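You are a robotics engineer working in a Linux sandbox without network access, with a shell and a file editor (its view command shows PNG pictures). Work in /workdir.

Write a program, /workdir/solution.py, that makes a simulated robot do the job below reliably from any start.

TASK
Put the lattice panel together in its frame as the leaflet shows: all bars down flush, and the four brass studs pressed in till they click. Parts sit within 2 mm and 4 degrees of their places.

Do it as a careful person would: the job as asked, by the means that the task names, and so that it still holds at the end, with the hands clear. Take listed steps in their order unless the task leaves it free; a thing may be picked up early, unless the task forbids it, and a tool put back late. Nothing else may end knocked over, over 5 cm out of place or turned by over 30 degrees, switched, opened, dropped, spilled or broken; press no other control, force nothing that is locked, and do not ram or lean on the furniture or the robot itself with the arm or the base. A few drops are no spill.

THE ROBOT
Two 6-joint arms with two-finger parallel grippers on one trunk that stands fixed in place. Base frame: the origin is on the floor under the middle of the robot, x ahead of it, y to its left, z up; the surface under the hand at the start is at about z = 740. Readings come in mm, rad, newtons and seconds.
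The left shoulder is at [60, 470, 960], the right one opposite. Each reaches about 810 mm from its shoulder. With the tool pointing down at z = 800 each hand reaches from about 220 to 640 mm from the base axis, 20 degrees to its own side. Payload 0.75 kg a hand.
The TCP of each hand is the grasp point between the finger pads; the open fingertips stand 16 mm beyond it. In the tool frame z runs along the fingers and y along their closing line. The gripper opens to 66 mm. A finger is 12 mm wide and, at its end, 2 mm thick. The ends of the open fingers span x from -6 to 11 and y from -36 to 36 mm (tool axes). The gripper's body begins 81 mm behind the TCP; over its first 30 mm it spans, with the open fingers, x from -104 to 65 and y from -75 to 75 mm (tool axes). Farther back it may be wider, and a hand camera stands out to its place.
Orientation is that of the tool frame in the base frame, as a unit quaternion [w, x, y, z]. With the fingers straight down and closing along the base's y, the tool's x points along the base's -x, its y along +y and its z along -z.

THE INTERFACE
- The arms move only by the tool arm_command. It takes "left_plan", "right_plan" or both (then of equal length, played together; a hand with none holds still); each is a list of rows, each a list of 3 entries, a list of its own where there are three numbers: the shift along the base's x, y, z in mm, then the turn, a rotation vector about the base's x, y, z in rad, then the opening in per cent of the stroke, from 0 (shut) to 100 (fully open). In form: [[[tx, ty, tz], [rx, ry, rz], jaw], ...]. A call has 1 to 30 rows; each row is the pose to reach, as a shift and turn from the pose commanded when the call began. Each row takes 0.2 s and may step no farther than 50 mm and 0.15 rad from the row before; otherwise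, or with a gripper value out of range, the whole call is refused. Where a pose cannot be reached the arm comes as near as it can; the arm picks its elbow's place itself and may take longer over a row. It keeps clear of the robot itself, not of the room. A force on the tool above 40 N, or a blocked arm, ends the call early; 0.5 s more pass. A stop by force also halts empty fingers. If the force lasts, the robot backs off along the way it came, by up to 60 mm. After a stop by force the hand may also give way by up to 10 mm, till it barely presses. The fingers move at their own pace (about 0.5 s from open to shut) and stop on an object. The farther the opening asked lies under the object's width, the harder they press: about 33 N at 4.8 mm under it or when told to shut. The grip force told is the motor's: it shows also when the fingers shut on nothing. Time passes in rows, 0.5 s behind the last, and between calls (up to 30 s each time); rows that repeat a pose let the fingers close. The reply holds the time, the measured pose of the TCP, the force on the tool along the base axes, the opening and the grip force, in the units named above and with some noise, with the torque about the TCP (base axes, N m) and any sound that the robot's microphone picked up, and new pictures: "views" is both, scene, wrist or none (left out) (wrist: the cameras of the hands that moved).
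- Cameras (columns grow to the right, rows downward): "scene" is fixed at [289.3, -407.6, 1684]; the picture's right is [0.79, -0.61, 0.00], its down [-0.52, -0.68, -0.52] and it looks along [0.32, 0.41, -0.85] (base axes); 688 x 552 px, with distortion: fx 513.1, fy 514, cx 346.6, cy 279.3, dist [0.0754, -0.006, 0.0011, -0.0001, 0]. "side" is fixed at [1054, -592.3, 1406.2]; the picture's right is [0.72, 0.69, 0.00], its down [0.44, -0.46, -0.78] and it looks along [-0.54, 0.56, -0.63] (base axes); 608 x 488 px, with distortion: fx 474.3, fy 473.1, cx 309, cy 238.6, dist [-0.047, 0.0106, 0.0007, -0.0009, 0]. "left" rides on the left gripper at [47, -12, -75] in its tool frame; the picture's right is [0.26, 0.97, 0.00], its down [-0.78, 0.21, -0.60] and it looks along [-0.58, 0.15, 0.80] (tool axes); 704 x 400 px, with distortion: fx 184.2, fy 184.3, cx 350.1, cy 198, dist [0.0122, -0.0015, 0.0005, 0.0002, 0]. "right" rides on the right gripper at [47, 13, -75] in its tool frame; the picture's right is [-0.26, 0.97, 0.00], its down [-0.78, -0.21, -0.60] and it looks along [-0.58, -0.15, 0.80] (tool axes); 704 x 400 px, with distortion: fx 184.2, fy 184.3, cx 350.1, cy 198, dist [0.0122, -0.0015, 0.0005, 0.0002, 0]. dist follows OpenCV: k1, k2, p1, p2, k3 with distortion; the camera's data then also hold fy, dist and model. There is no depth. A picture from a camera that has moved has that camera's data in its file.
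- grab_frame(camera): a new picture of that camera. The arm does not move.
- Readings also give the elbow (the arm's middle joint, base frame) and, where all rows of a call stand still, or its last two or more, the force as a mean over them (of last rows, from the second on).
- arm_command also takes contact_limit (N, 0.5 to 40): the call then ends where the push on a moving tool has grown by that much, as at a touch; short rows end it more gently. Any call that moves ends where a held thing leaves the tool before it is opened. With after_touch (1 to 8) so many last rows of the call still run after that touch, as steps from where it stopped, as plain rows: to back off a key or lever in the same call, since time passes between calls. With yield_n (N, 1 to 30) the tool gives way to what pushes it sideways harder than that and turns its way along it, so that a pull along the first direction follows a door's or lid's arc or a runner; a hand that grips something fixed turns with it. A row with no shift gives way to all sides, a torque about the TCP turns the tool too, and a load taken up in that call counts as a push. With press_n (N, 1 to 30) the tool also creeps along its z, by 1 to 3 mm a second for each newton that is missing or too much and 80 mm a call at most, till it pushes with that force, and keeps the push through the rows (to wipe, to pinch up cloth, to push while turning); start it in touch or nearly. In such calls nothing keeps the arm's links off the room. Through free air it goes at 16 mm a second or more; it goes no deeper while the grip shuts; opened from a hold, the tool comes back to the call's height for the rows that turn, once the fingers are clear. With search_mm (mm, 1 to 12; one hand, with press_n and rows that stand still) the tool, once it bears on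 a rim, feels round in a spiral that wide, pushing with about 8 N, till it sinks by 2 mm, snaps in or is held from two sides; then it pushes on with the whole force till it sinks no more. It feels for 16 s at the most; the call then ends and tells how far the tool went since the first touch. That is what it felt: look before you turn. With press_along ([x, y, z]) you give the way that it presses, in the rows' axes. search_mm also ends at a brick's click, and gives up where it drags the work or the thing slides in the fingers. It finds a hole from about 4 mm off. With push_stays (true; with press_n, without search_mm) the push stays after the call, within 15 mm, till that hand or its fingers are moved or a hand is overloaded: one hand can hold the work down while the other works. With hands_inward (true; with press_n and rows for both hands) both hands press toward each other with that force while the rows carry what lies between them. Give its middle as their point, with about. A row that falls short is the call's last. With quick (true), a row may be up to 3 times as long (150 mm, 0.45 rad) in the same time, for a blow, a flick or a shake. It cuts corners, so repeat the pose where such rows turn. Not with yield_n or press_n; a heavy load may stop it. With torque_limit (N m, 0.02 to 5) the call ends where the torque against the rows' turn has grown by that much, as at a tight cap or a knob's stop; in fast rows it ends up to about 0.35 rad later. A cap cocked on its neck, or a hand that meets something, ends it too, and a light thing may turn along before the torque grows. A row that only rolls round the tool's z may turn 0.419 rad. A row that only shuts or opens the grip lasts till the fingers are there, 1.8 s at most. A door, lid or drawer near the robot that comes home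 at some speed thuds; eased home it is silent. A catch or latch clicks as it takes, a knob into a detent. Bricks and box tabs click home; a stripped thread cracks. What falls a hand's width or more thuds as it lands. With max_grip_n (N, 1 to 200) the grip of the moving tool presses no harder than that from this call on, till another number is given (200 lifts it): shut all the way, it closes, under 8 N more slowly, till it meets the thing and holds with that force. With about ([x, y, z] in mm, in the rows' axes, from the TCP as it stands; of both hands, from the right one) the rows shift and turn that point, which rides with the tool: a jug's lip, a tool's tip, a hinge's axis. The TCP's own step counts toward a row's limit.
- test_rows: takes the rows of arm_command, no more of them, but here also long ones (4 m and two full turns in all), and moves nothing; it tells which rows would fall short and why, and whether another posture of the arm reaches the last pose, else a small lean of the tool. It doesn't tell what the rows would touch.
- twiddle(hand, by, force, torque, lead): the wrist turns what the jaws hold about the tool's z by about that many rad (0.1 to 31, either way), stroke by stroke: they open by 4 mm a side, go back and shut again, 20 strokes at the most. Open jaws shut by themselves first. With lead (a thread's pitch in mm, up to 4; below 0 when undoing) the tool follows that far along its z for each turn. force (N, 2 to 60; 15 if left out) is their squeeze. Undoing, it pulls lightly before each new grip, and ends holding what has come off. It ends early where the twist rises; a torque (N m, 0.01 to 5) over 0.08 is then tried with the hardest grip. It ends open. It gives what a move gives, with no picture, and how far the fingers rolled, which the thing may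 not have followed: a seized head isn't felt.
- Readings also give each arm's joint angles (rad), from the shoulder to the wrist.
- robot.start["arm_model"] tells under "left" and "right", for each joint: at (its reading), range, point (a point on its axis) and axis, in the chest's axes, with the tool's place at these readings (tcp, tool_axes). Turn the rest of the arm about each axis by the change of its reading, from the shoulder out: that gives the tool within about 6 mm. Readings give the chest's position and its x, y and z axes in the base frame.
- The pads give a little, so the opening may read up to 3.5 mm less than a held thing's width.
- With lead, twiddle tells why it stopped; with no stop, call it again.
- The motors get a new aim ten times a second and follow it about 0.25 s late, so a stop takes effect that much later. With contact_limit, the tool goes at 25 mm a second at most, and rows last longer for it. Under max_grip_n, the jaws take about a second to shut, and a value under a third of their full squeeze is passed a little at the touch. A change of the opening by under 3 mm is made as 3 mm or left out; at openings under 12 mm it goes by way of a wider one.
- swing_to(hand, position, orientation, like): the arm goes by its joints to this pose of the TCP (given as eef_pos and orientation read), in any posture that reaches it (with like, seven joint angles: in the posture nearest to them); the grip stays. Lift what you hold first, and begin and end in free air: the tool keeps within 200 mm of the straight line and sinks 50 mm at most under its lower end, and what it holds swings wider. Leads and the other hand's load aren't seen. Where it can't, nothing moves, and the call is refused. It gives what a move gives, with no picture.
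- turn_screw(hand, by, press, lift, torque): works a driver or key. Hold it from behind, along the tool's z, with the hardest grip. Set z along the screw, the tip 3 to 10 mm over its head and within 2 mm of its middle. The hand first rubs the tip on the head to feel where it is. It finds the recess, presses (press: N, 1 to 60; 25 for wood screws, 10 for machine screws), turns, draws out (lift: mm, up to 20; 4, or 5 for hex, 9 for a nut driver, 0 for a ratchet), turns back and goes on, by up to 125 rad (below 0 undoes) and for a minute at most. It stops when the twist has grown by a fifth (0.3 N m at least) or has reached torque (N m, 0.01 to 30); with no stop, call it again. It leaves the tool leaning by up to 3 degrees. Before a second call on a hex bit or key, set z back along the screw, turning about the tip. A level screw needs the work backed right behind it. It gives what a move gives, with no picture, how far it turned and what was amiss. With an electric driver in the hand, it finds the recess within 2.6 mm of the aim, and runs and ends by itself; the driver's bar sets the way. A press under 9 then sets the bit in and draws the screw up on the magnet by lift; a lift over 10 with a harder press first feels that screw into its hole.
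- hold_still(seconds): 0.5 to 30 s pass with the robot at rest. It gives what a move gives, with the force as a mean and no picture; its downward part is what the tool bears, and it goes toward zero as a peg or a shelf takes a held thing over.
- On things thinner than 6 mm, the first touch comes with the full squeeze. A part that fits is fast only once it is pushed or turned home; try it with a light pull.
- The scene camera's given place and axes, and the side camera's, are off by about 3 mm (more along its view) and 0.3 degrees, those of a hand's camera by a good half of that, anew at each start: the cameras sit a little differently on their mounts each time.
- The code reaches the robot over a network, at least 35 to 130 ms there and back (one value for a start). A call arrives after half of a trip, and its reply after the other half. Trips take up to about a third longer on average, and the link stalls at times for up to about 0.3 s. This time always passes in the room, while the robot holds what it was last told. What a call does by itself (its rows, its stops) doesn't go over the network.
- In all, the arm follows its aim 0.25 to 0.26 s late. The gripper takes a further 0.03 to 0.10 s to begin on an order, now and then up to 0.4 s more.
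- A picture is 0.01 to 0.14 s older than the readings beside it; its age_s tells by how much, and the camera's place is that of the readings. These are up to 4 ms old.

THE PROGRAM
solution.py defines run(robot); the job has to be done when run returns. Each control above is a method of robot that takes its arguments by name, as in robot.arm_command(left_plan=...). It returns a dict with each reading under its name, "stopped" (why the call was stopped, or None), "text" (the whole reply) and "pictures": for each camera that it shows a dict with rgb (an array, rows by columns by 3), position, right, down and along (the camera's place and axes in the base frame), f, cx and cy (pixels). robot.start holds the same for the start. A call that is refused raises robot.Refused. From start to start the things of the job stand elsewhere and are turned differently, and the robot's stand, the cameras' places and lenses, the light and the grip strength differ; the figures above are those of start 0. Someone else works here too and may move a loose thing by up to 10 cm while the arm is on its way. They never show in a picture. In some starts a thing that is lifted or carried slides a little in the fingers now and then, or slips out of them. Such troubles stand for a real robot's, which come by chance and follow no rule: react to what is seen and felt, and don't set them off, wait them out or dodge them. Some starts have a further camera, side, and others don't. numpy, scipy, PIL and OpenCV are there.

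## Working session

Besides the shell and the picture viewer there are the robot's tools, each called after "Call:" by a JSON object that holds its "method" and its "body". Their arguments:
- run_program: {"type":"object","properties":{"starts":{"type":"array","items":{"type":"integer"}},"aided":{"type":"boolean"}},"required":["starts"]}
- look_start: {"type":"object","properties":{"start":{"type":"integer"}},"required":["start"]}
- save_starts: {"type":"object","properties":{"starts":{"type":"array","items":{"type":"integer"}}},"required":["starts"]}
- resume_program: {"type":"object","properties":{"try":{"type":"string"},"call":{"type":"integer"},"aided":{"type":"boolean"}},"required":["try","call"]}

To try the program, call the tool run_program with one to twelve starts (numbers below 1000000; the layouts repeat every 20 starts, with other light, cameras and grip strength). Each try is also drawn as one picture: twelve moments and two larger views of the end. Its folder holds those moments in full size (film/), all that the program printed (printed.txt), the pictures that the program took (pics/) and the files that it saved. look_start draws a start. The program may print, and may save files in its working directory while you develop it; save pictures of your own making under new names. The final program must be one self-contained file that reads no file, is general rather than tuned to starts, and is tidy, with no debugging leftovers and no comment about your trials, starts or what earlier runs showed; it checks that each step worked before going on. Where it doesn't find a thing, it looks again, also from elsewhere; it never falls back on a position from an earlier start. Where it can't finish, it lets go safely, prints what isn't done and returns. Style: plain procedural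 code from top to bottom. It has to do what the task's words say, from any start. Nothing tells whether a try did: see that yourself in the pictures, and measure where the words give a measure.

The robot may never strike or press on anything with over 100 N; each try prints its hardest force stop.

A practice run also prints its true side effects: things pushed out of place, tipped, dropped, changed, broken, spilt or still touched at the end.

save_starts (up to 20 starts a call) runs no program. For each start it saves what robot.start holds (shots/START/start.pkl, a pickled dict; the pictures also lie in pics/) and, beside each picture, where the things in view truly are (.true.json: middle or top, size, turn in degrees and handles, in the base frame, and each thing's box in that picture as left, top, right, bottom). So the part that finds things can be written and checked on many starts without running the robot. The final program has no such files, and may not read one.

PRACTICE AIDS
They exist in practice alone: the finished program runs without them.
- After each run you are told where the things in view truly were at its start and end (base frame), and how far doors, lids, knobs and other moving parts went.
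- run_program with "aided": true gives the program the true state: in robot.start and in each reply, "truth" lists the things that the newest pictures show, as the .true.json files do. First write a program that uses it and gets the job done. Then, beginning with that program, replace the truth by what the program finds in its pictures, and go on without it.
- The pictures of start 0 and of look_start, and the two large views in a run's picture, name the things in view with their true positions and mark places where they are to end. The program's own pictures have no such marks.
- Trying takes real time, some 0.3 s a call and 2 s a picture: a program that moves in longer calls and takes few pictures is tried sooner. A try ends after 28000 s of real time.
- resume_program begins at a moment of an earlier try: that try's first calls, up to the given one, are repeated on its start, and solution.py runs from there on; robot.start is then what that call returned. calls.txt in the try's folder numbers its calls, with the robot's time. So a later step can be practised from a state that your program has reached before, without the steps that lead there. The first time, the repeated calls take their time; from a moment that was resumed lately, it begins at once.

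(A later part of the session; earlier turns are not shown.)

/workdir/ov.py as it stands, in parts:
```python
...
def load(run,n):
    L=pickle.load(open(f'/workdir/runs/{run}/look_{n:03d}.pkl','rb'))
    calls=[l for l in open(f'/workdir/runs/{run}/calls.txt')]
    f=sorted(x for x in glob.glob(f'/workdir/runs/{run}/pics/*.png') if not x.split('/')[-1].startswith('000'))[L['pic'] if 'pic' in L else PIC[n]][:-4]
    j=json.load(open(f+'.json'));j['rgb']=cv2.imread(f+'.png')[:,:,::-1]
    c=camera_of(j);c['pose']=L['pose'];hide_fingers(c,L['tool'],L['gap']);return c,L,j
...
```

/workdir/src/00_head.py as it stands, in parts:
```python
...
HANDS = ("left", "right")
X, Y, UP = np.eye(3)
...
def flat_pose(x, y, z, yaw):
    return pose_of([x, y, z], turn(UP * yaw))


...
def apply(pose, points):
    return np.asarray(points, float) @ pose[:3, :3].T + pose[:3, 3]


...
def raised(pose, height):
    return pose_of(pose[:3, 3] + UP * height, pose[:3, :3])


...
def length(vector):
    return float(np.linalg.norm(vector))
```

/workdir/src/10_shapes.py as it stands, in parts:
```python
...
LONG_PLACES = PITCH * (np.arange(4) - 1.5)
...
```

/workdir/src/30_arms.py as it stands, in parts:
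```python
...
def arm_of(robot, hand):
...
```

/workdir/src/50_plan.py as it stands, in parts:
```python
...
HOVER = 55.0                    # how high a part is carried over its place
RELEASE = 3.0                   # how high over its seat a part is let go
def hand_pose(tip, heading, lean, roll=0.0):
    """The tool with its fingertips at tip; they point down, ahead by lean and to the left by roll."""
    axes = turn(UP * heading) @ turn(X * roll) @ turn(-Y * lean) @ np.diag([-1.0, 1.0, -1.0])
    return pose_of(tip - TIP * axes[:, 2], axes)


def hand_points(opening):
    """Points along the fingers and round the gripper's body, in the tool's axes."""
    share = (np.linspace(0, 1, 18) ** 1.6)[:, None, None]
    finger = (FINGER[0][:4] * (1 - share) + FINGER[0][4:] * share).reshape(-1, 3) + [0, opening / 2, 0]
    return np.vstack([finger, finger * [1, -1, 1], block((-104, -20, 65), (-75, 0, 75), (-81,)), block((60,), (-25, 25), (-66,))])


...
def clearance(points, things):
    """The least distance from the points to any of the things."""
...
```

View /tmp/o.png

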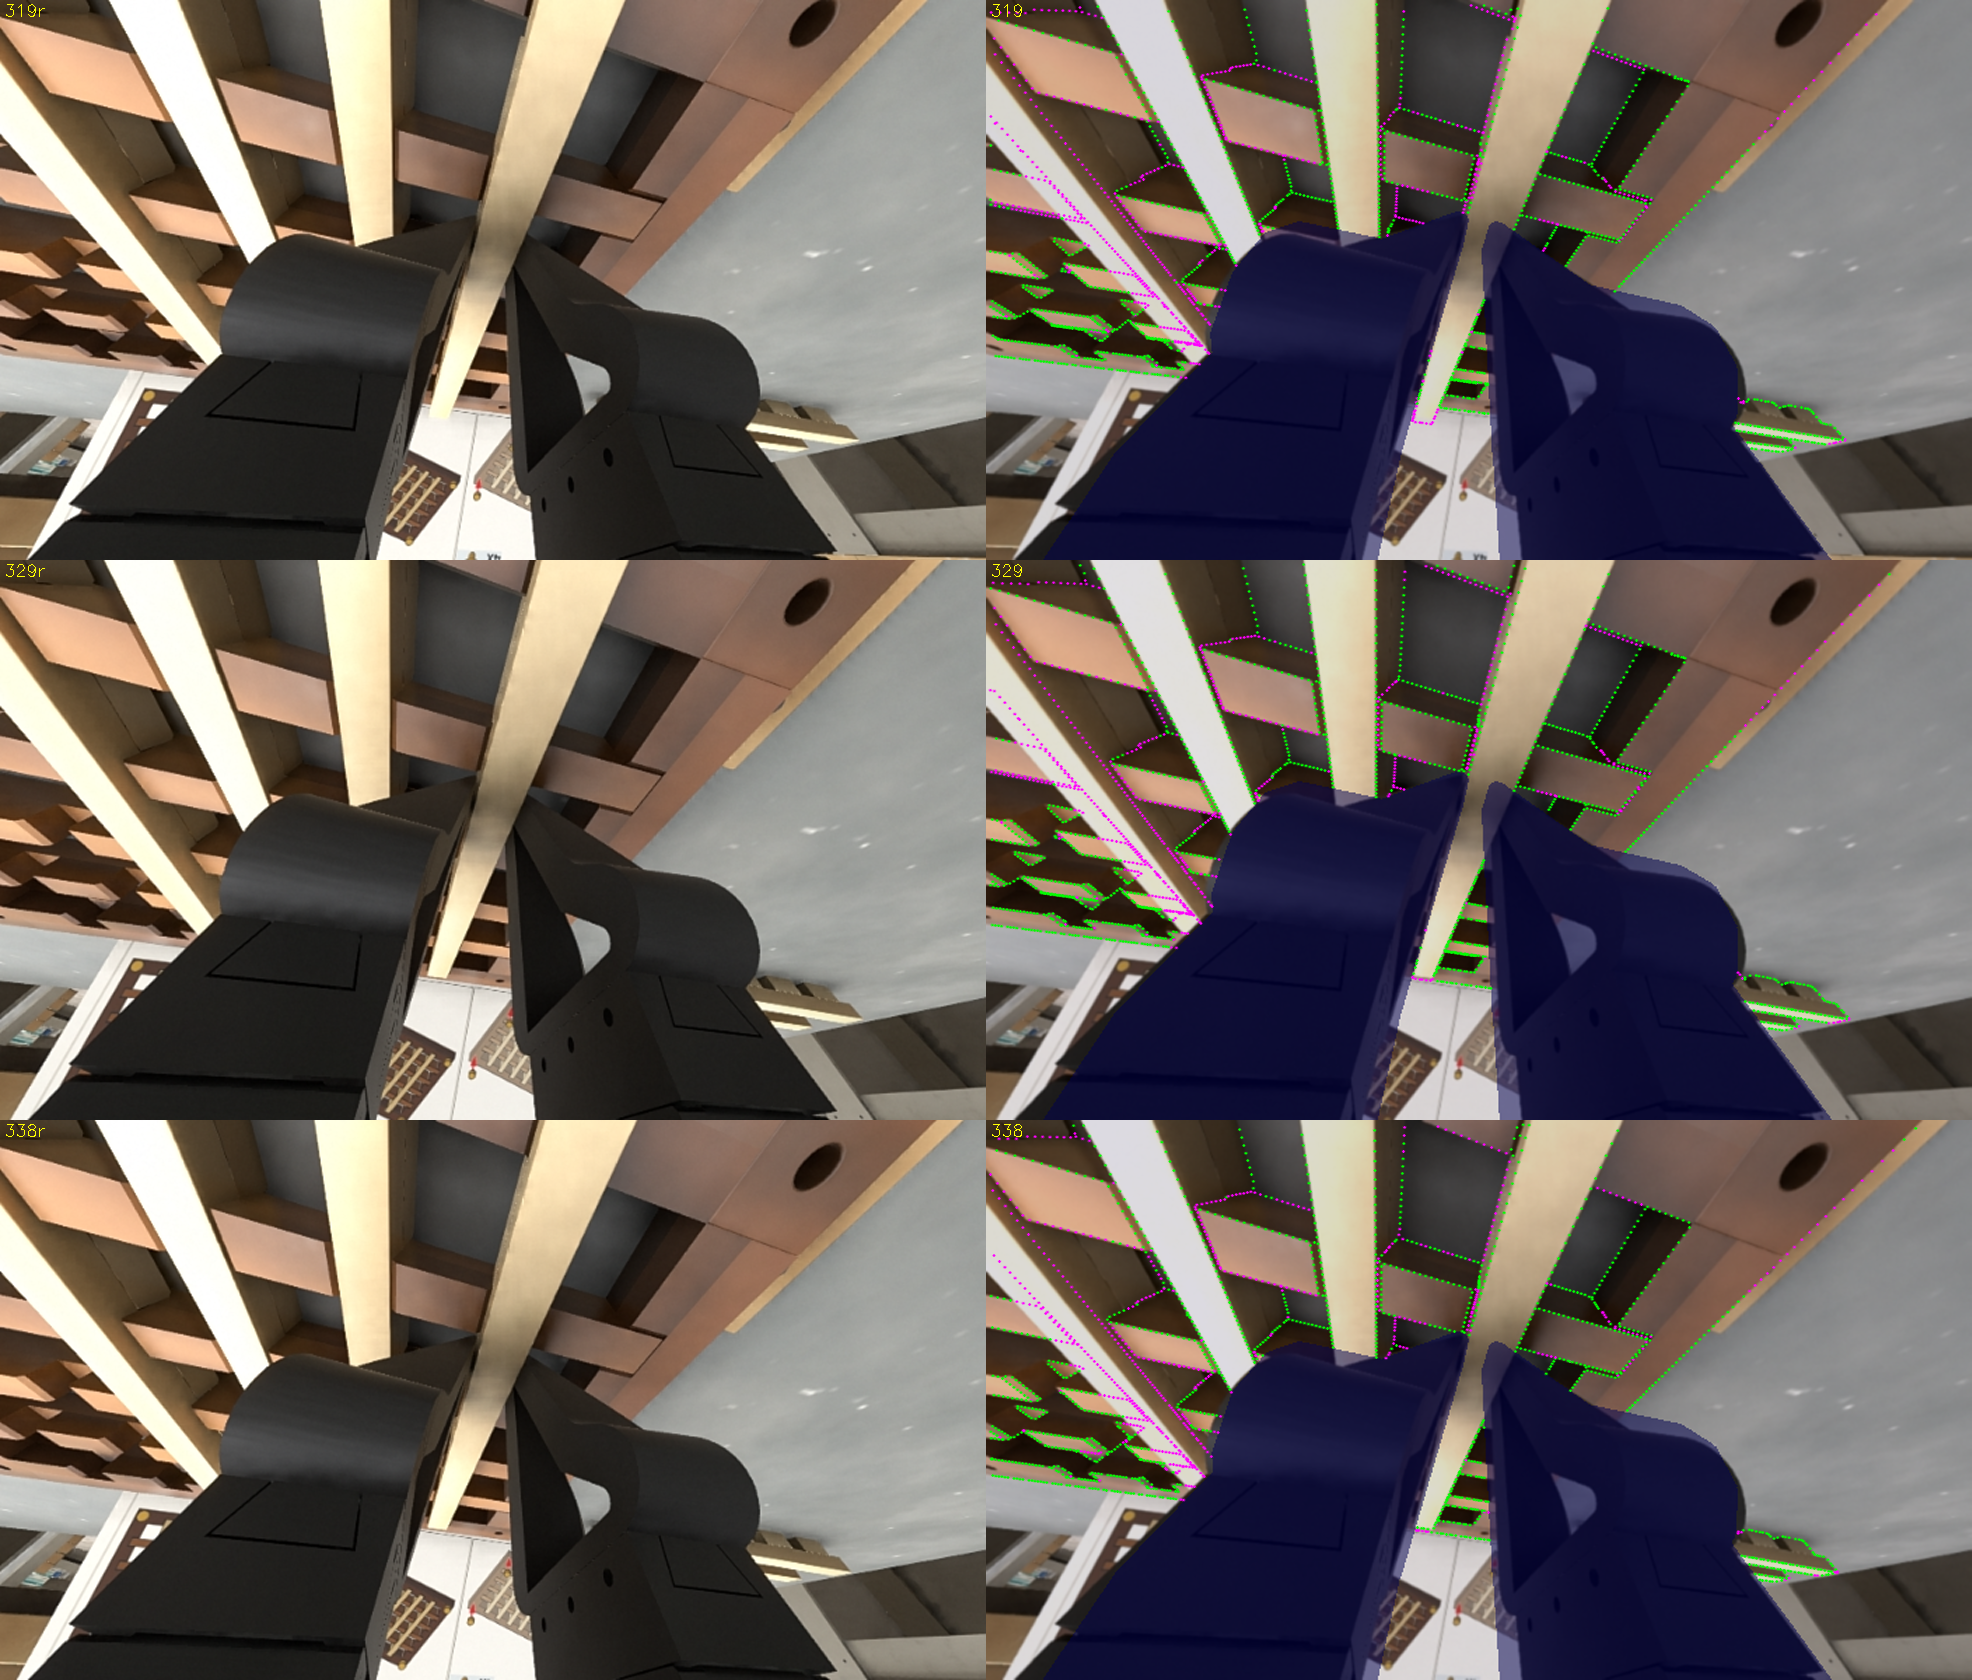

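```bash
cd /workdir && cat > t7.py <<'EOF'
exec(open('/workdir/dev.py').read())
class R: pass
r=R();r.start=pickle.load(open('shots/0/start.pkl','rb'))
arms={h:arm_of(r,h) for h in HANDS}
frame=dict(kind='frame',pose=flat_pose(572,40,752,-np.pi/2),state='fixed')
things=[frame]+[dict(kind='long',pose=frame['pose']@flat_pose(0,y,0,0)) for y in LONG_PLACES]
for h,y in (('left',19),('right',-23),('left',145)):
  arm=arms[h];slot=flat_pose(572,y,752,0)
  nb=[dict(kind='short',pose=flat_pose(572,y+42,752,0)),dict(kind='short',pose=flat_pose(572,y-42,752,0))]
  for up in (0,3,5):
    for dx in (-2,0,2,4):
      out=[]
      for lean in np.radians(range(5,41,5)):
        tip=X*(-84+dx+2+10*np.sin(lean))+UP*(3-12+7*np.sin(lean)+up)
        tool=raised(slot,RELEASE)@hand_pose(tip,0,lean)
        sh=arm['points'][1];st=max(length(tool[:3,3]+UP*q-tool[:3,2]*arm['forearm']-sh) for q in(0,HOVER))
        out.append('%3.0f:%4.1f/%3.0f'%(np.degrees(lean),clearance(apply(tool,hand_points(21)),things+nb),st))
      print(h,y,'up',up,'dx',dx,' '.join(out))
EOF
python3 t7.py
```

```text
left 19 up 0 dx -2   5: 2.7/612  10: 1.8/600  15: 0.8/589  20: 0.0/577  25: 0.0/567  30: 0.0/557  35: 0.0/548  40: 0.0/541
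left 19 up 0 dx 0   5: 4.0/614  10: 3.2/602  15: 2.3/590  20: 1.6/579  25: 1.1/568  30: 0.7/558  35: 0.0/549  40: 0.0/542
left 19 up 0 dx 2   5: 2.0/615  10: 2.9/603  15: 3.5/591  20: 2.8/580  25: 2.1/569  30: 0.9/559  35: 0.0/550  40: 0.0/543
left 19 up 0 dx 4   5: 0.0/616  10: 1.1/604  15: 1.5/592  20: 0.8/581  25: 0.1/570  30: 0.0/560  35: 0.0/551  40: 0.0/544
left 19 up 3 dx -2   5: 3.1/612  10: 2.5/600  15: 2.0/589  20: 1.7/578  25: 1.5/567  30: 0.6/557  35: 0.0/548  40: 0.0/540
left 19 up 3 dx 0   5: 4.7/614  10: 4.4/602  15: 4.0/590  20: 3.3/579  25: 2.1/568  30: 1.0/558  35: 0.5/549  40: 0.3/542
left 19 up 3 dx 2   5: 2.7/615  10: 3.1/603  15: 3.5/591  20: 2.8/580  25: 2.1/569  30: 1.5/559  35: 1.0/550  40: 0.5/543
left 19 up 3 dx 4   5: 0.7/617  10: 1.1/604  15: 1.5/593  20: 0.8/581  25: 0.1/570  30: 0.0/560  35: 0.0/551  40: 0.0/544
left 19 up 5 dx -2   5: 3.9/613  10: 3.7/601  15: 3.0/589  20: 2.2/578  25: 1.7/567  30: 1.5/557  35: 1.3/548  40: 0.0/540
left 19 up 5 dx 0   5: 4.9/614  10: 5.2/602  15: 4.6/590  20: 4.0/579  25: 3.6/568  30: 2.7/558  35: 1.4/549  40: 0.3/541
left 19 up 5 dx 2   5: 3.0/615  10: 3.4/603  15: 3.5/592  20: 2.8/580  25: 2.1/569  30: 1.5/559  35: 1.0/550  40: 0.5/543
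left 19 up 5 dx 4   5: 1.3/617  10: 1.4/605  15: 1.5/593  20: 0.8/581  25: 0.1/571  30: 0.0/560  35: 0.0/551  40: 0.0/544
right -23 up 0 dx -2   5: 2.7/609  10: 1.8/597  15: 0.8/585  20: 0.0/574  25: 0.0/563  30: 0.0/553  35: 0.0/545  40: 0.0/537
right -23 up 0 dx 0   5: 4.0/611  10: 3.2/599  15: 2.3/587  20: 1.6/575  25: 1.1/565  30: 0.7/555  35: 0.0/546  40: 0.0/538
right -23 up 0 dx 2   5: 2.0/612  10: 2.9/600  15: 3.5/588  20: 2.8/577  25: 2.1/566  30: 0.9/556  35: 0.0/547  40: 0.0/540
right -23 up 0 dx 4   5: 0.0/613  10: 1.1/601  15: 1.5/589  20: 0.8/578  25: 0.1/567  30: 0.0/557  35: 0.0/548  40: 0.0/541
right -23 up 3 dx -2   5: 3.1/610  10: 2.5/597  15: 2.0/586  20: 1.7/574  25: 1.5/564  30: 0.6/554  35: 0.0/544  40: 0.0/537
right -23 up 3 dx 0   5: 4.7/611  10: 4.4/599  15: 4.0/587  20: 3.3/576  25: 2.1/565  30: 1.0/555  35: 0.5/546  40: 0.3/538
right -23 up 3 dx 2   5: 2.7/612  10: 3.1/600  15: 3.5/588  20: 2.8/577  25: 2.1/566  30: 1.5/556  35: 1.0/547  40: 0.5/539
right -23 up 3 dx 4   5: 0.7/614  10: 1.1/601  15: 1.5/590  20: 0.8/578  25: 0.1/567  30: 0.0/557  35: 0.0/548  40: 0.0/540
right -23 up 5 dx -2   5: 3.9/610  10: 3.7/598  15: 3.0/586  20: 2.2/575  25: 1.7/564  30: 1.5/554  35: 1.3/544  40: 0.0/537
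right -23 up 5 dx 0   5: 4.9/611  10: 5.2/599  15: 4.6/587  20: 4.0/576  25: 3.6/565  30: 2.7/555  35: 1.4/545  40: 0.3/538
right -23 up 5 dx 2   5: 3.0/612  10: 3.4/600  15: 3.5/589  20: 2.8/577  25: 2.1/566  30: 1.5/556  35: 1.0/547  40: 0.5/539
right -23 up 5 dx 4   5: 1.3/614  10: 1.4/602  15: 1.5/590  20: 0.8/578  25: 0.1/567  30: 0.0/557  35: 0.0/548  40: 0.0/540
left 145 up 0 dx -2   5: 2.7/526  10: 1.8/512  15: 0.8/499  20: 0.0/485  25: 0.0/473  30: 0.0/460  35: 0.0/450  40: 0.0/441
left 145 up 0 dx 0   5: 4.0/528  10: 3.2/514  15: 2.3/500  20: 1.6/487  25: 1.1/474  30: 0.7/462  35: 0.0/451  40: 0.0/442
left 145 up 0 dx 2   5: 2.0/529  10: 2.9/515  15: 3.5/502  20: 2.8/488  25: 2.1/475  30: 0.9/463  35: 0.0/453  40: 0.0/444
left 145 up 0 dx 4   5: 0.0/531  10: 1.1/517  15: 1.5/503  20: 0.8/490  25: 0.1/477  30: 0.0/465  35: 0.0/454  40: 0.0/445
left 145 up 3 dx -2   5: 3.1/527  10: 2.5/513  15: 2.0/499  20: 1.7/486  25: 1.5/473  30: 0.6/461  35: 0.0/450  40: 0.0/441
left 145 up 3 dx 0   5: 4.7/528  10: 4.4/514  15: 4.0/500  20: 3.3/487  25: 2.1/474  30: 1.0/462  35: 0.5/451  40: 0.3/442
left 145 up 3 dx 2   5: 2.7/530  10: 3.1/516  15: 3.5/502  20: 2.8/489  25: 2.1/476  30: 1.5/464  35: 1.0/452  40: 0.5/444
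left 145 up 3 dx 4   5: 0.7/531  10: 1.1/517  15: 1.5/503  20: 0.8/490  25: 0.1/477  30: 0.0/465  35: 0.0/454  40: 0.0/445
left 145 up 5 dx -2   5: 3.9/527  10: 3.7/513  15: 3.0/499  20: 2.2/486  25: 1.7/473  30: 1.5/461  35: 1.3/450  40: 0.0/441
left 145 up 5 dx 0   5: 4.9/528  10: 5.2/514  15: 4.6/501  20: 4.0/487  25: 3.6/474  30: 2.7/462  35: 1.4/451  40: 0.3/442
left 145 up 5 dx 2   5: 3.0/530  10: 3.4/516  15: 3.5/502  20: 2.8/489  25: 2.1/476  30: 1.5/464  35: 1.0/452  40: 0.5/443
left 145 up 5 dx 4   5: 1.3/532  10: 1.4/517  15: 1.5/504  20: 0.8/490  25: 0.1/477  30: 0.0/465  35: 0.0/454  40: 0.0/445
```

```bash
cd /workdir && for r in 020_start1 021_start0 021_start3; do echo $r; grep -A2 "^TAKE" runs/$r/trace.txt | grep -E "look|refit" | sed -E 's/.*\| //; s/ F .*//' | tr '\n' ';' ; echo; done; cat t5.py t2.py; sed -n 1,40p runs/020_start1/printed.txt; tail -5 runs/021_start0/calls.txt
```

```text
020_start1

021_start0
m0.79/259 x 0.2 y [ 0.2 -0.6] z [0. 0.];m0.69/226 x 0.8 y [-0.7 -0.6] z [0. 0.];m0.73/337 x -0.4 y [-0.5 -0.7] z [0. 0.];m0.79/275 x 0.2 y [-0.2  0.2] z [0. 0.];m0.71/310 x -0.0 y [-0.  -0.4] z [0. 0.];m0.96/454 x 0.1 y [0.  0.3] z [0. 0.];m0.83/209 x 0.9 y [-0.5  0.3] z [0. 0.];m0.73/210 x -1.9 y [ 0.2 -0.6] z [0. 0.];m0.90/222 x 1.0 y [-0.1  1.2] z [0. 0.];m0.87/224 x -0.0 y [-0.4  0.7] z [0. 0.];m0.95/285 x 0.5 y [1.  0.7] z [0. 0.];m0.85/135 x 0.3 y [ 0.2 -0.1] z [0. 0.];m0.66/262 x 0.3 y [-0.2 -0.3] z [0. 0.];m0.90/118 x 1.2 y [-0.1 -0.5] z [0. 0.];m0.72/212 x 0.1 y [ 0.1 -0.9] z [0. 0.];m0.61/187 x -3.6 y [-0.2  0.3] z [0. 0.];m0.64/179 x 0.2 y [ 0.1 -0.9] z [0. 0.];m0.64/200 x 0.1 y [ 0.1 -1.2] z [0. 0.];m0.47/185 x -0.1 y [-1.  -0.4] z [0. 0.];  refit m0.62/164 x 11.3 y [-1.  -0.3] z [0. 0.];m0.70/151 x 0.2 y [-0.7 -1.2] z [0. 0.];m0.69/205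 x -0.1 y [ 0.2 -2.5] z [0. 0.];m0.63/195 x -1.0 y [-1.2 -0.7] z [0. 0.];
021_start3
m0.41/325 x 0.0 y [ 0. -0.] z [0. 0.];  refit m0.77/332 x 10.2 y [0.4 0.2] z [0. 0.];m0.69/304 x 1.7 y [ 8.3 -2.1] z [0. 0.];m0.74/339 x 0.3 y [0.4 0.3] z [0. 0.];m0.77/364 x -0.3 y [ 0.7 -0.5] z [0. 0.];m0.80/312 x -0.0 y [-0.7 -0.7] z [0. 0.];m0.78/257 x 0.7 y [ 0.5 -0.2] z [0. 0.];m0.77/326 x -1.2 y [-0.6 -1.1] z [0. 0.];m0.48/387 x 0.3 y [-0.6 -1.2] z [0. 0.];  refit m0.48/387 x 0.3 y [-0.6 -1.2] z [0. 0.];m0.48/377 x 1.0 y [ 0.8 -0.8] z [0. 0.];  refit m0.48/377 x 1.0 y [ 0.8 -0.8] z [0. 0.];
exec(open('/workdir/dev.py').read())
for st in map(int,sys.argv[2:]):
    s=pickle.load(open(f'shots/{st}/start.pkl','rb'));c=camera_of(s['pictures'][sys.argv[1]]);T=all_truth(st)
    th=[];t0=time.time();find_all(c,th)
    F=[t for t in T if t['kind']=='frame'][0]['pose']@inverse(th[0]['pose'])
    o=''
    for t in th[1:]:
        p=F@t['pose'];L=[u for u in T if u['kind']==t['kind']]
        d=min(length(u['pose'][:2,3]-p[:2,3]) for u in L) if L else length(p[:2,3]-[587,-380])
        o+=' %s%.0f%s'%(t['kind'][:2],d,('/%.2f'%t['match'] if 'match' in t else '')+('R' if p[2,2]<.9 else ''))
    print(st,'%.1fs'%(time.time()-t0),'F %.2f'%th[0]['match'],th[0]['pose'][:2,3].round(),o)
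exec(open('dev.py').read())
def desc(h):
    T=h['take'];z=T[:3,2]
    return '%s k=%d lean=%.0f head=%.0f'%('tooth' if h['across'][0] else 'side',round(h['pads'][0]/42),np.degrees(np.arccos(-h['pose'][2,2])),np.degrees(np.arctan2(-h['pose'][1,0],-h['pose'][0,0])))+(' roll=%.0f'%np.degrees(np.arcsin(T[2,1])) if abs(T[2,1])>.01 else '')
for st in map(int,sys.argv[2:]):
    s=pickle.load(open(f'shots/{st}/start.pkl','rb'))
    class R: start=s
    arms=[arm_of(R,h) for h in HANDS]
    th=all_truth(st);th=[t for t in th if t['kind']=='frame']+[t for t in th if t['kind']!='frame']+[dict(kind='holder',pose=flat_pose(587,-380,758,0))]
    for t in th:t['state']='loose'
    out='start %d %s'%(st,[missing(th,k) for k in COUNTS])
    for kind,slot in slots_of(th):
        for _ in range(4):
            t0=time.time()
            plans=[plan_carry(arms,th,p,slot)+(p,) for p in th if p['kind']==kind and p['state']=='loose']
            if not plans: break
            cost,arm,hold,place,last,bar=min(plans,key=lambda p:p[0])
            if arm is None: print('  NO PLAN',kind,[(p[-1]['pose'][:2,3],np.degrees(yaw_of(p[-1]['pose']))) for p in plans]);break
            if sys.argv[1]=='v':print('  %s %s %4.0f -> %s %s %s cost %.1f  %.1fs'%(kind,bar['pose'][:2,3],np.degrees(yaw_of(bar['pose'])),place[:2,3],arm['hand'],desc(hold),cost,time.time()-t0))
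            out+=' %s%s%.0f'%(arm['hand'][0] if last else arm['hand'][0].upper(),'r' if 'roll' in desc(hold) else '',cost)
            bar['pose']=place
            if last:bar['state']='home';break
    print(out)
875 1479.8 s arm_command
876 1481.4 s arm_command
877 1483.0 s arm_command
878 1484.3 s arm_command
879 1489.2 s arm_command
```

```bash
cd /workdir && awk '/TAKE call 36[0-9]/,0' runs/020_start1/trace.txt | cut -c1-200 | head -150
```

```text
(no output)
```

```bash
cd /workdir && grep -n "stud" runs/020_start1/trace.txt | head -20; n=$(grep -n "stud" runs/020_start1/trace.txt | head -1 | cut -d: -f1); tail -n +$n runs/020_start1/trace.txt | cut -c1-190 | head -170
```

```text
23:stud [ 494. -376.  758.] 0 m0.12
24:stud [ 546. -376.  758.] 0 m0.12
25:stud [ 598. -376.  758.] 0 m0.12
26:stud [ 650. -376.  758.] 0 m0.00
239:CARRY call 365 t 599 stud [ 494. -376.] -> [454.  -98.3] right tooth k=0 lean=15 head=-40 cost 14.9 plan 0.8s
250:CARRY call 387 t 631 stud [453.9 -98.1] -> [674.7 208.6] left tooth k=0 lean=40 head=-120 cost 5.0 plan 0.2s
280:CARRY call 425 t 687 stud [ 546. -376.] -> [454.  -98.3] right tooth k=0 lean=15 head=-20 cost 15.0 plan 0.8s
291:CARRY call 447 t 722 stud [453.8 -98. ] -> [452.7 207.7] left tooth k=0 lean=40 head=-120 cost 4.3 plan 0.2s
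319:CARRY call 482 t 777 stud [ 598. -376.] -> [676.  -97.4] right tooth k=0 lean=40 head=60 cost 6.9 plan 0.2s
345:CARRY call 515 t 824 stud [ 650. -376.] -> [454.  -98.3] right side k=0 lean=15 head=-0 cost 3.0 plan 0.1s
stud [ 494. -376.  758.] 0 m0.12
stud [ 546. -376.  758.] 0 m0.12
stud [ 598. -376.  758.] 0 m0.12
stud [ 650. -376.  758.] 0 m0.00
short [562.9 418.  752. ] 91 m0.00
short [601.7 379.4 752. ] 89 m0.00
short [701.  401.5 752. ] 78 m0.00
short [374.7 352.2 752. ] 59 m0.00
short [637.6 381.4 752. ] 92 m0.00
short [502.9 430.1 752. ] 96 m0.00
long [ 605.5 -312.1  752. ] 3 m0.93
long [ 609.9 -214.1  752. ] 176 m0.88
long [ 561.6 -264.5  752. ] 177 m0.93
long [ 530.1 -166.6  752. ] 178 m0.94
  look 25 l m0.80/1407 shift 0.5 2 F [-2.1  1.7 -1.1]
  look 27 l m0.84/1006 shift 0.4 3 F [-4.1  2.3 -0.2]
  look 29 l m0.85/1125 shift 0.3 1 F [ 3.1 -1.  -1.1]
  look 32 r m0.81/1716 shift 0.6 1 F [-0.4  0.3  0.6]
  look 34 r m0.84/873 shift 0.3 2 F [1.9 2.3 0.1]
  look 36 r m0.83/1455 shift 0.5 2 F [ 0.6  1.2 -0.8]
calibrate True
CARRY call 36 t 95 long [ 530.  -166.6] -> [501.3  54.9] right side k=2 lean=20 head=180 cost 1.8 plan 0.0s
  look 38 r m0.80/1132 shift 0.1 3 | m0.79/328 x -0.0 y [0.6 0.1] z [0. 0.] F [ 0.4 -1.1 -1.5]
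  settle 2 True [ 1.1  0.8 -2.   1.1  0.8 -2. ]
  settle 2 True [-0.2 -0.9  1.  -0.2 -0.9  1. ]
  gap 13.2
  look 50 r m0.83/804 shift 0.4 2 held m0.80/150 grip p [-0.5 -0.  -0.5] r [-2. -3.  0.] | m0.80/150 x 3.3 y [-1.8 -0.1] z [32.7 36.5] F [-6.1 -3.8 -0.8]
  settle 4 True [ 0.2 -0.4 -0.4  0.2  0.1 -0.5]
  moved True x 3.5 y [ 0.4 -0.2] z [-0.2 17.8]
  moved True x -0.9 y [-0.3 -2.2] z [ 1.5 16.3]
  settle 2 True [-0.1 -0.2 -1.3 -0.1 -0.2 -1.3]
  moved True x -1.4 y [ 0.6 -1.2] z [1.7 0.9]
  look 61 r m0.84/690 shift 1.3 2 held m0.72/166 grip p [-1.  -0.2 -0.3] r [2. 3. 3.] | m0.72/166 x 0.1 y [ 0.6 -0.4] z [3.1 0.5] F [ 2.9 -0.1  1.1]
  refit m0.72/164 x 0.2 y [ 0.4 -0.4] z [2.7 0.7]
seat True
  look 65 r m0.78/1010 shift 0.8 1 | m0.71/308 x 0.3 y [ 0.1 -0.3] z [0. 0.] F [-4.6 -4.  -0.8]
  refit m0.71/309 x 0.8 y [ 0.3 -0.5] z [-0.4  1.4]
CARRY call 65 t 133 long [ 609.7 -214.4] -> [543.3  55.1] right side k=2 lean=35 head=180 cost 4.5 plan 0.0s
  look 67 r m0.81/1345 shift 1.1 1 | m0.73/274 x -0.8 y [1.3 0.6] z [0. 0.] F [-2.  -1.9 -1.1]
  settle 1 True [-2.6  0.5  1.3 -2.6  0.5  1.3]
  settle 2 True [ 0.7 -0.7 -1.2  0.7 -0.7 -1.2]
  gap 13.2
  look 78 r m0.84/975 shift 0.9 3 held m0.64/162 grip p [ 0.8 -0.2  1. ] r [-2.  3. -2.] | m0.64/162 x 1.8 y [ 2.5 -0.4] z [36.8 37.3] F [-8.  -5.5  0. ]
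  settle 1 True [ 1.1  0.3 -2.   1.1 -0.2 -2.6]
  moved True x 3.6 y [0.1 0.6] z [ 0.8 19. ]
  moved True x -0.3 y [-0.1 -1. ] z [ 3.6 17.9]
  settle 1 True [-0.1 -0.6  0.6 -0.1 -0.6  0.6]
  moved True x -0.7 y [ 1.5 -0.1] z [2.1 0.9]
  look 85 r m0.87/748 shift 0.9 2 held m0.74/134 grip p [ 0.6 -0.1  1.9] r [-0. 10.  0.] | m0.74/134 x -0.1 y [0.4 0. ] z [3.3 0.2] F [-1.1 -3.1  0.4]
  refit m0.74/134 x -0.1 y [0.3 0. ] z [3.4 0.2]
seat True
  look 89 r m0.77/1065 shift 0.2 1 | m0.65/263 x 0.3 y [ 0.  -0.4] z [0. 0.] F [ 4.   1.8 -0.2]
  refit m0.67/262 x 0.8 y [ 0.2 -0.6] z [-0.4  0.8]
CARRY call 89 t 172 long [ 562.1 -265.6] -> [585.3  55.3] right tooth k=2 lean=40 head=90 cost 8.6 plan 0.1s
  look 92 r m0.83/974 shift 0.7 3 | m0.92/390 x 0.8 y [-1.7 -0.8] z [0. 0.] F [-7.1 -5.2  1.6]
  settle 1 True [ 0.7 -0.3 -2.2  0.7 -0.3 -2.2]
  settle 1 True [ 0.4 -0.6  0.2  0.4 -0.6  0.2]
  gap 26.3
  look 102 r m0.83/1133 shift 0.4 2 held m0.90/366 grip p [ 0.3 -0.4 -1. ] r [ 0. 25. -1.] | m0.90/366 x 2.7 y [ 0.2 -0.2] z [28.1 31.6] F [ 0.5 -0.5 -1.9]
  settle 5 False [ 0.9 -2.3 -2.5  0.9 -1.4 -3. ]
  moved False x 3.2 y [-1.3 -2.1] z [14.  24.5]
  moved False x 3.2 y [-1.3 -2.1] z [14.  24.5]
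  settle 2 True [-3.1 -0.7 -1.5 -3.1 -0.7 -1.5]
  moved True x 0.2 y [-2.2  0.8] z [3.  1.7]
  look 112 r m0.79/1180 shift 0.1 1 held m0.82/305 grip p [ 0.7 -0.1 -1.1] r [  3.  -3. -10.] | m0.82/305 x 0.4 y [-0.7  0.1] z [4.8 1.2] F [ 8.2  5.3 -2.5]
  refit m0.84/306 x 0.4 y [-0.5 -0.1] z [4.8 1.1]
seat True
  look 116 r m0.84/1490 shift 0.3 2 | m0.85/462 x 0.1 y [-0.2  0. ] z [0. 0.] F [ 4.4  4.8 -2. ]
  refit m0.86/462 x 0.2 y [-0.5  0.4] z [ 0.3 -0.3]
CARRY call 116 t 215 long [ 606.  -312.9] -> [385.8 -45.6] right side k=0 lean=15 head=-0 cost 12.6 plan 1.0s
  look 118 r m0.73/659 shift 0.9 3 | m0.78/324 x -0.9 y [-0.2 -1. ] z [0. 0.] F [ 0.3 -0.4 -0.8]
  settle 0 True [-2.2 -0.2 -2.4 -2.2 -0.2 -2.4]
  settle 5 True [-0.7 -0.7 -1.  -0.7 -0.7 -1. ]
  gap 13.2
  look 131 r m0.83/1147 shift 0.8 3 held m0.75/211 grip p [ 0.7 -0.2  0.9] r [-1.  4.  1.] | m0.75/211 x -0.9 y [-1.   1.2] z [38.3 37.6] F [-1.3 -1.1 -1.5]
  settle 0 True [-2.1  1.2 -2.2 -2.1 -0.1 -0.3]
  look 137 r m0.83/1281 shift 0.2 2 | m0.71/248 x -0.1 y [-1.1 -1. ] z [0. 0.] F [ 4.4  4.9 -0.5]
CARRY call 137 t 247 long [386.8 -45.6] -> [627.3  55.4] left tooth k=2 lean=35 head=-90 cost 6.5 plan 0.1s
  look 140 l m0.86/1409 shift 1.7 1 | m0.95/469 x 0.1 y [-0.4  0.1] z [0. 0.] F [-0.8 -0.2 -1.6]
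  settle 0 True [ 1.8  0.7 -2.6  1.8  0.7 -2.6]
  settle 0 True [1.1 0.1 0.4 1.1 0.1 0.4]
  gap 26.3
  look 148 l m0.87/1265 shift 0.6 1 held m0.90/411 grip p [-0.4  0.4 -0.7] r [-0. 23.  1.] | m0.90/411 x 0.7 y [0.9 2.7] z [33.5 34.5] F [-7.3  5.9  0.9]
  settle 2 True [-0.   0.3  0.1 -0.   0.1 -0.1]
  moved True x 4.2 y [-0.2  0.1] z [ 0.7 17.6]
  moved True x -0.5 y [-0.2 -0.3] z [ 0.7 15.4]
  settle 0 True [-0.1 -0.2 -2.6 -0.1 -0.2 -2.6]
  moved True x -1.9 y [ 0.5 -0.1] z [3.8 0.8]
  look 155 l m0.84/1528 shift 1.5 2 held m0.91/415 grip p [-0.3  0.4 -1.6] r [ 9. 23. -8.] | m0.91/415 x -0.3 y [-0.2 -0.8] z [0.8 1.4] F [ 3.   0.2 -0.3]
  refit m0.94/412 x -0.3 y [-0.5 -0.4] z [0.5 1.9]
seat True
  look 159 l m0.85/1838 shift 1.5 5 | m0.79/501 x -0.4 y [-0.1 -0.1] z [0. 0.] F [ 4.2 -3.5 -2.5]
  refit m0.80/501 x -0.4 y [ 0.  -0.4] z [ 0.2 -0.4]
CARRY call 159 t 281 short [376. 351.] -> [564.4  34.2] left side k=-2 lean=25 head=-0 cost 5.8 plan 0.1s
  look 161 l m0.67/497 shift 1.0 5 | m0.61/185 x 1.5 y [-0.2  0.6] z [0. 0.] F [ 1.2 -1.6  0. ]
  settle 1 True [-0.3 -0.  -0.4 -0.3 -0.  -0.4]
  settle 1 True [-0.2 -0.6 -0.7 -0.2 -0.6 -0.7]
  gap 13.2
  look 171 l m0.84/1662 shift 0.6 2 held m0.60/52 grip p [ 0.3  0.2 -0.9] r [ 0. 20.  1.] | m0.60/52 x -0.4 y [1.1 1.9] z [33.9 36.5] F [-1.5  2.5 -0.8]
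  settle 0 True [-1.1  0.4 -2.4 -1.1  0.1 -1.4]
  moved True x 1.1 y [-0.3 -0.4] z [ 5.9 25.9]
  moved True x 0.9 y [-0.2  1.4] z [ 5.8 27. ]
  settle 1 True [-0.1  0.6  2.3 -0.1  0.6  2.3]
  moved True x 0.9 y [0.1 1.1] z [4.5 4.1]
  look 177 l m0.83/1369 shift 0.3 1 held m0.90/31 grip p [ 0.9 -0.  -0.7] r [-1.  4. -1.] | m0.90/31 x 1.2 y [0.1 0.4] z [5.2 1.4] F [0.9 3.6 1.9]
  refit m0.90/31 x 1.3 y [0.1 0.1] z [5.2 2.4]
seat True
  look 181 l m0.83/1881 shift 0.4 1 | m0.90/82 x 0.1 y [-0.3 -0.2] z [0. 0.] F [ 0.2 -1.8 -0.4]
  refit m0.88/84 x 0.1 y [-0.3 -0.2] z [-0.1 -0.4]
CARRY call 181 t 312 short [601.2 379.6] -> [564.3  76.2] left side k=2 lean=10 head=180 cost 6.0 plan 0.1s
  look 183 l m0.74/1113 shift 1.1 5 | m0.74/218 x 0.0 y [-1.2  0.5] z [0. 0.] F [ 6.3  1.1 -0.9]
  settle 0 True [-0.6  1.  -2.4 -0.6  1.  -2.4]
  settle 1 True [ 1.1 -0.5 -0.3  1.1 -0.5 -0.3]
  gap 13.2
  look 192 l m0.83/1804 shift 1.3 2 held m0.51/67 grip p [ 1.7  0.1 -0.5] r [-0. -3. -0.] | m0.51/67 x 0.1 y [-0.4 -0.6] z [33. 34.] F [ 0.7  0.3 -0.8]
  refit m0.50/66 x 0.7 y [-0.8 -0.2] z [31.9 35.1]
  settle 2 True [ 0.9 -0.7 -2.   0.9 -0.3 -2.6]
  moved True x -0.6 y [-0.2  0. ] z [25.9  6. ]
  moved True x -0.6 y [-1.   0.2] z [26.8  6.1]
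  settle 0 True [ 0.  -0.9  2.8  0.  -0.9  2.8]
  moved True x -0.3 y [-0.1  0.4] z [0.3 2.1]
  look 199 l m0.82/1637 shift 0.5 1 held m0.96/47 grip p [ 1.8  0.2 -0. ] r [ 0. -5. -1.] | m0.96/47 x -0.1 y [-0.2  0.3] z [-0.1  2.2] F [ 9.5 -7.8 -0.6]
  refit m0.98/47 x 0.1 y [-0.   0.4] z [0.2 2.6]
seat True
  look 203 l m0.85/1815 shift 0.3 1 | m0.87/124 x 0.0 y [0.2 0.1] z [0. 0.] F [ 7.6 -8.4 -1.5]
  refit m0.86/123 x 0.0 y [0.3 0.1] z [-0.2  0. ]
CARRY call 203 t 346 short [639.1 381.2] -> [564.1 118.2] left side k=2 lean=5 head=180 cost 5.7 plan 0.0s
  look 205 l m0.76/850 shift 0.8 2 | m0.72/224 x 0.7 y [0.5 0.7] z [0. 0.] F [-12.6   0.   -0.2]
  settle 1 True [-0.4 -1.1  1.7 -0.4 -1.1  1.7]
  settle 4 True [ 0.6 -0.7  0.3  0.6 -0.7  0.3]
  gap 13.2
  look 218 l m0.81/1850 shift 0.7 3 held m0.51/71 grip p [ 0.8  0.1 -0.8] r [ 0. -5. -0.] | m0.51/71 x -0.2 y [ 1.3 -0.6] z [31.2 32.9] F [ 5.8 -6.4 -0.7]
  refit m0.54/70 x 0.1 y [ 0.7 -0.5] z [29.9 33.3]
  settle 4 True [ 0.5  0.  -1.5  0.5 -0.3 -1.7]
  moved True x -2.0 y [0.7 0.1] z [28.2  7.2]
  moved True x -0.1 y [-1.1  0.5] z [27.5  7.3]
  settle 0 True [ 0.1 -0.9  3.5  0.1 -0.9  3.5]
  moved True x -0.1 y [-0.9 -0.3] z [1.2 2.6]
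  look 227 l m0.82/1706 shift 0.4 2 held m0.96/49 grip p [ 0.9  0.1 -1. ] r [ 0. -4.  0.] | m0.96/49 x 0.1 y [-1.1 -0.4] z [0.6 2.2] F [-1.5  4.7 -0.6]
  refit m0.98/49 x -0.2 y [-0.8 -0.4] z [2.3 1.9]
seat True
  look 231 l m0.80/1901 shift 0.2 2 | m0.85/156 x 0.0 y [-0.1 -0.2] z [0. 0.] F [ 0.5  1.1 -1.4]
  refit m0.84/153 x 0.0 y [-0.  -0.2] z [-0.3  0. ]
CARRY call 231 t 387 short [701.  403.2] -> [385.6   4.4] left side k=0 lean=15 head=-0 roll=-25 cost 13.2 plan 0.4s
  look 233 l m0.77/410 shift 0.6 2 | m0.73/180 x 0.4 y [ 0.2 -0.7] z [0. 0.] F [ 1.7 -0.6  0.9]
  settle 3 True [-0.6 -1.   0.  -0.6 -1.   0. ]
  settle 2 True [-0.4 -0.1 -0.2 -0.4 -0.1 -0.2]
  gap 13.2
  look 247 l m0.85/1264 shift 0.5 2 held m0.67/116 grip p [ 0.3 -0.1  1.1] r [-2. 15.  0.] | m0.67/116 x -1.7 y [-0.5 -1.7] z [36.5 39.1] F [-5.2  7.  -0.1]
  settle 0 True [-1.8 -2.5 -2.7 -1.8 -1.3 -1. ]
  look 253 l m0.84/1407 shift 0.2 2 | m0.61/163 x 0.3 y [0.2 0.5] z [0. 0.] F [ 0.1 -0.8  0. ]
CARRY call 253 t 423 short [385.9   4.1] -> [563.9 160.2] left side k=-1 lean=5 head=-0 cost 1.8 plan 0.1s
  look 255 l m0.79/1628 shift 0.2 2 | m0.76/255 x 0.2 y [0.  0.3] z [0. 0.] F [ 3.2 -4.1 -0.5]
  settle 1 True [ 1.5  0.3 -0.5  1.5  0.3 -0.5]
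  settle 2 True [0.  0.8 0.9 0.  0.8 0.9]
  gap 13.2
  look 266 l m0.77/1948 shift 0.1 1 held m0.54/123 grip p [-0.   0.  -1.6] r [ -0. -11.  -2.] | m0.54/123 x -1.4 y [1.9 2. ] z [33.4 28.2] F [-1.4  1.8 -1.9]
  refit m0.55/118 x -0.5 y [-1.   1.9] z [42.8 27.9]
  settle 3 True [ 0.9  0.2 -2.   0.9  0.8 -2.5]
  moved True x 1.8 y [0.4 0.6] z [ 6.9 27.2]
  moved True x 1.3 y [-0.4  0.8] z [ 6.3 27.8]
  settle 0 True [0.  0.6 3.8 0.  0.6 3.8]
  moved True x 0.2 y [-0.2  0.4] z [3.9 2.3]
  look 274 l m0.79/1750 shift 0.1 0 held m0.81/108 grip p [ 0.4  0.1 -1.5] r [ -0. -38.  -2.] | m0.81/108 x 0.3 y [-0.3  0.3] z [ 5.8 -1.8] F [-0.3  2.3 -0.4]
  refit m0.82/107 x 0.3 y [-0.3 -0.1] z [ 5.6 -0.4]
seat True
  look 278 l m0.79/2189 shift 0.2 1 | m0.81/180 x -0.0 y [-0.3 -0.3] z [0. 0.] F [0.8 0.8 0. ]
  refit m0.89/162 x -0.0 y [-0.2 -0.3] z [-0.4 -0.5]
CARRY call 278 t 457 short [563.9 418.9] -> [385.1 104.4] left side k=0 lean=15 head=180 cost 11.3 plan 0.7s
  look 280 l m0.73/761 shift 0.3 1 | m0.69/209 x 0.1 y [0.2 0.6] z [0. 0.] F [ 5.8  0.3 -1.4]
```

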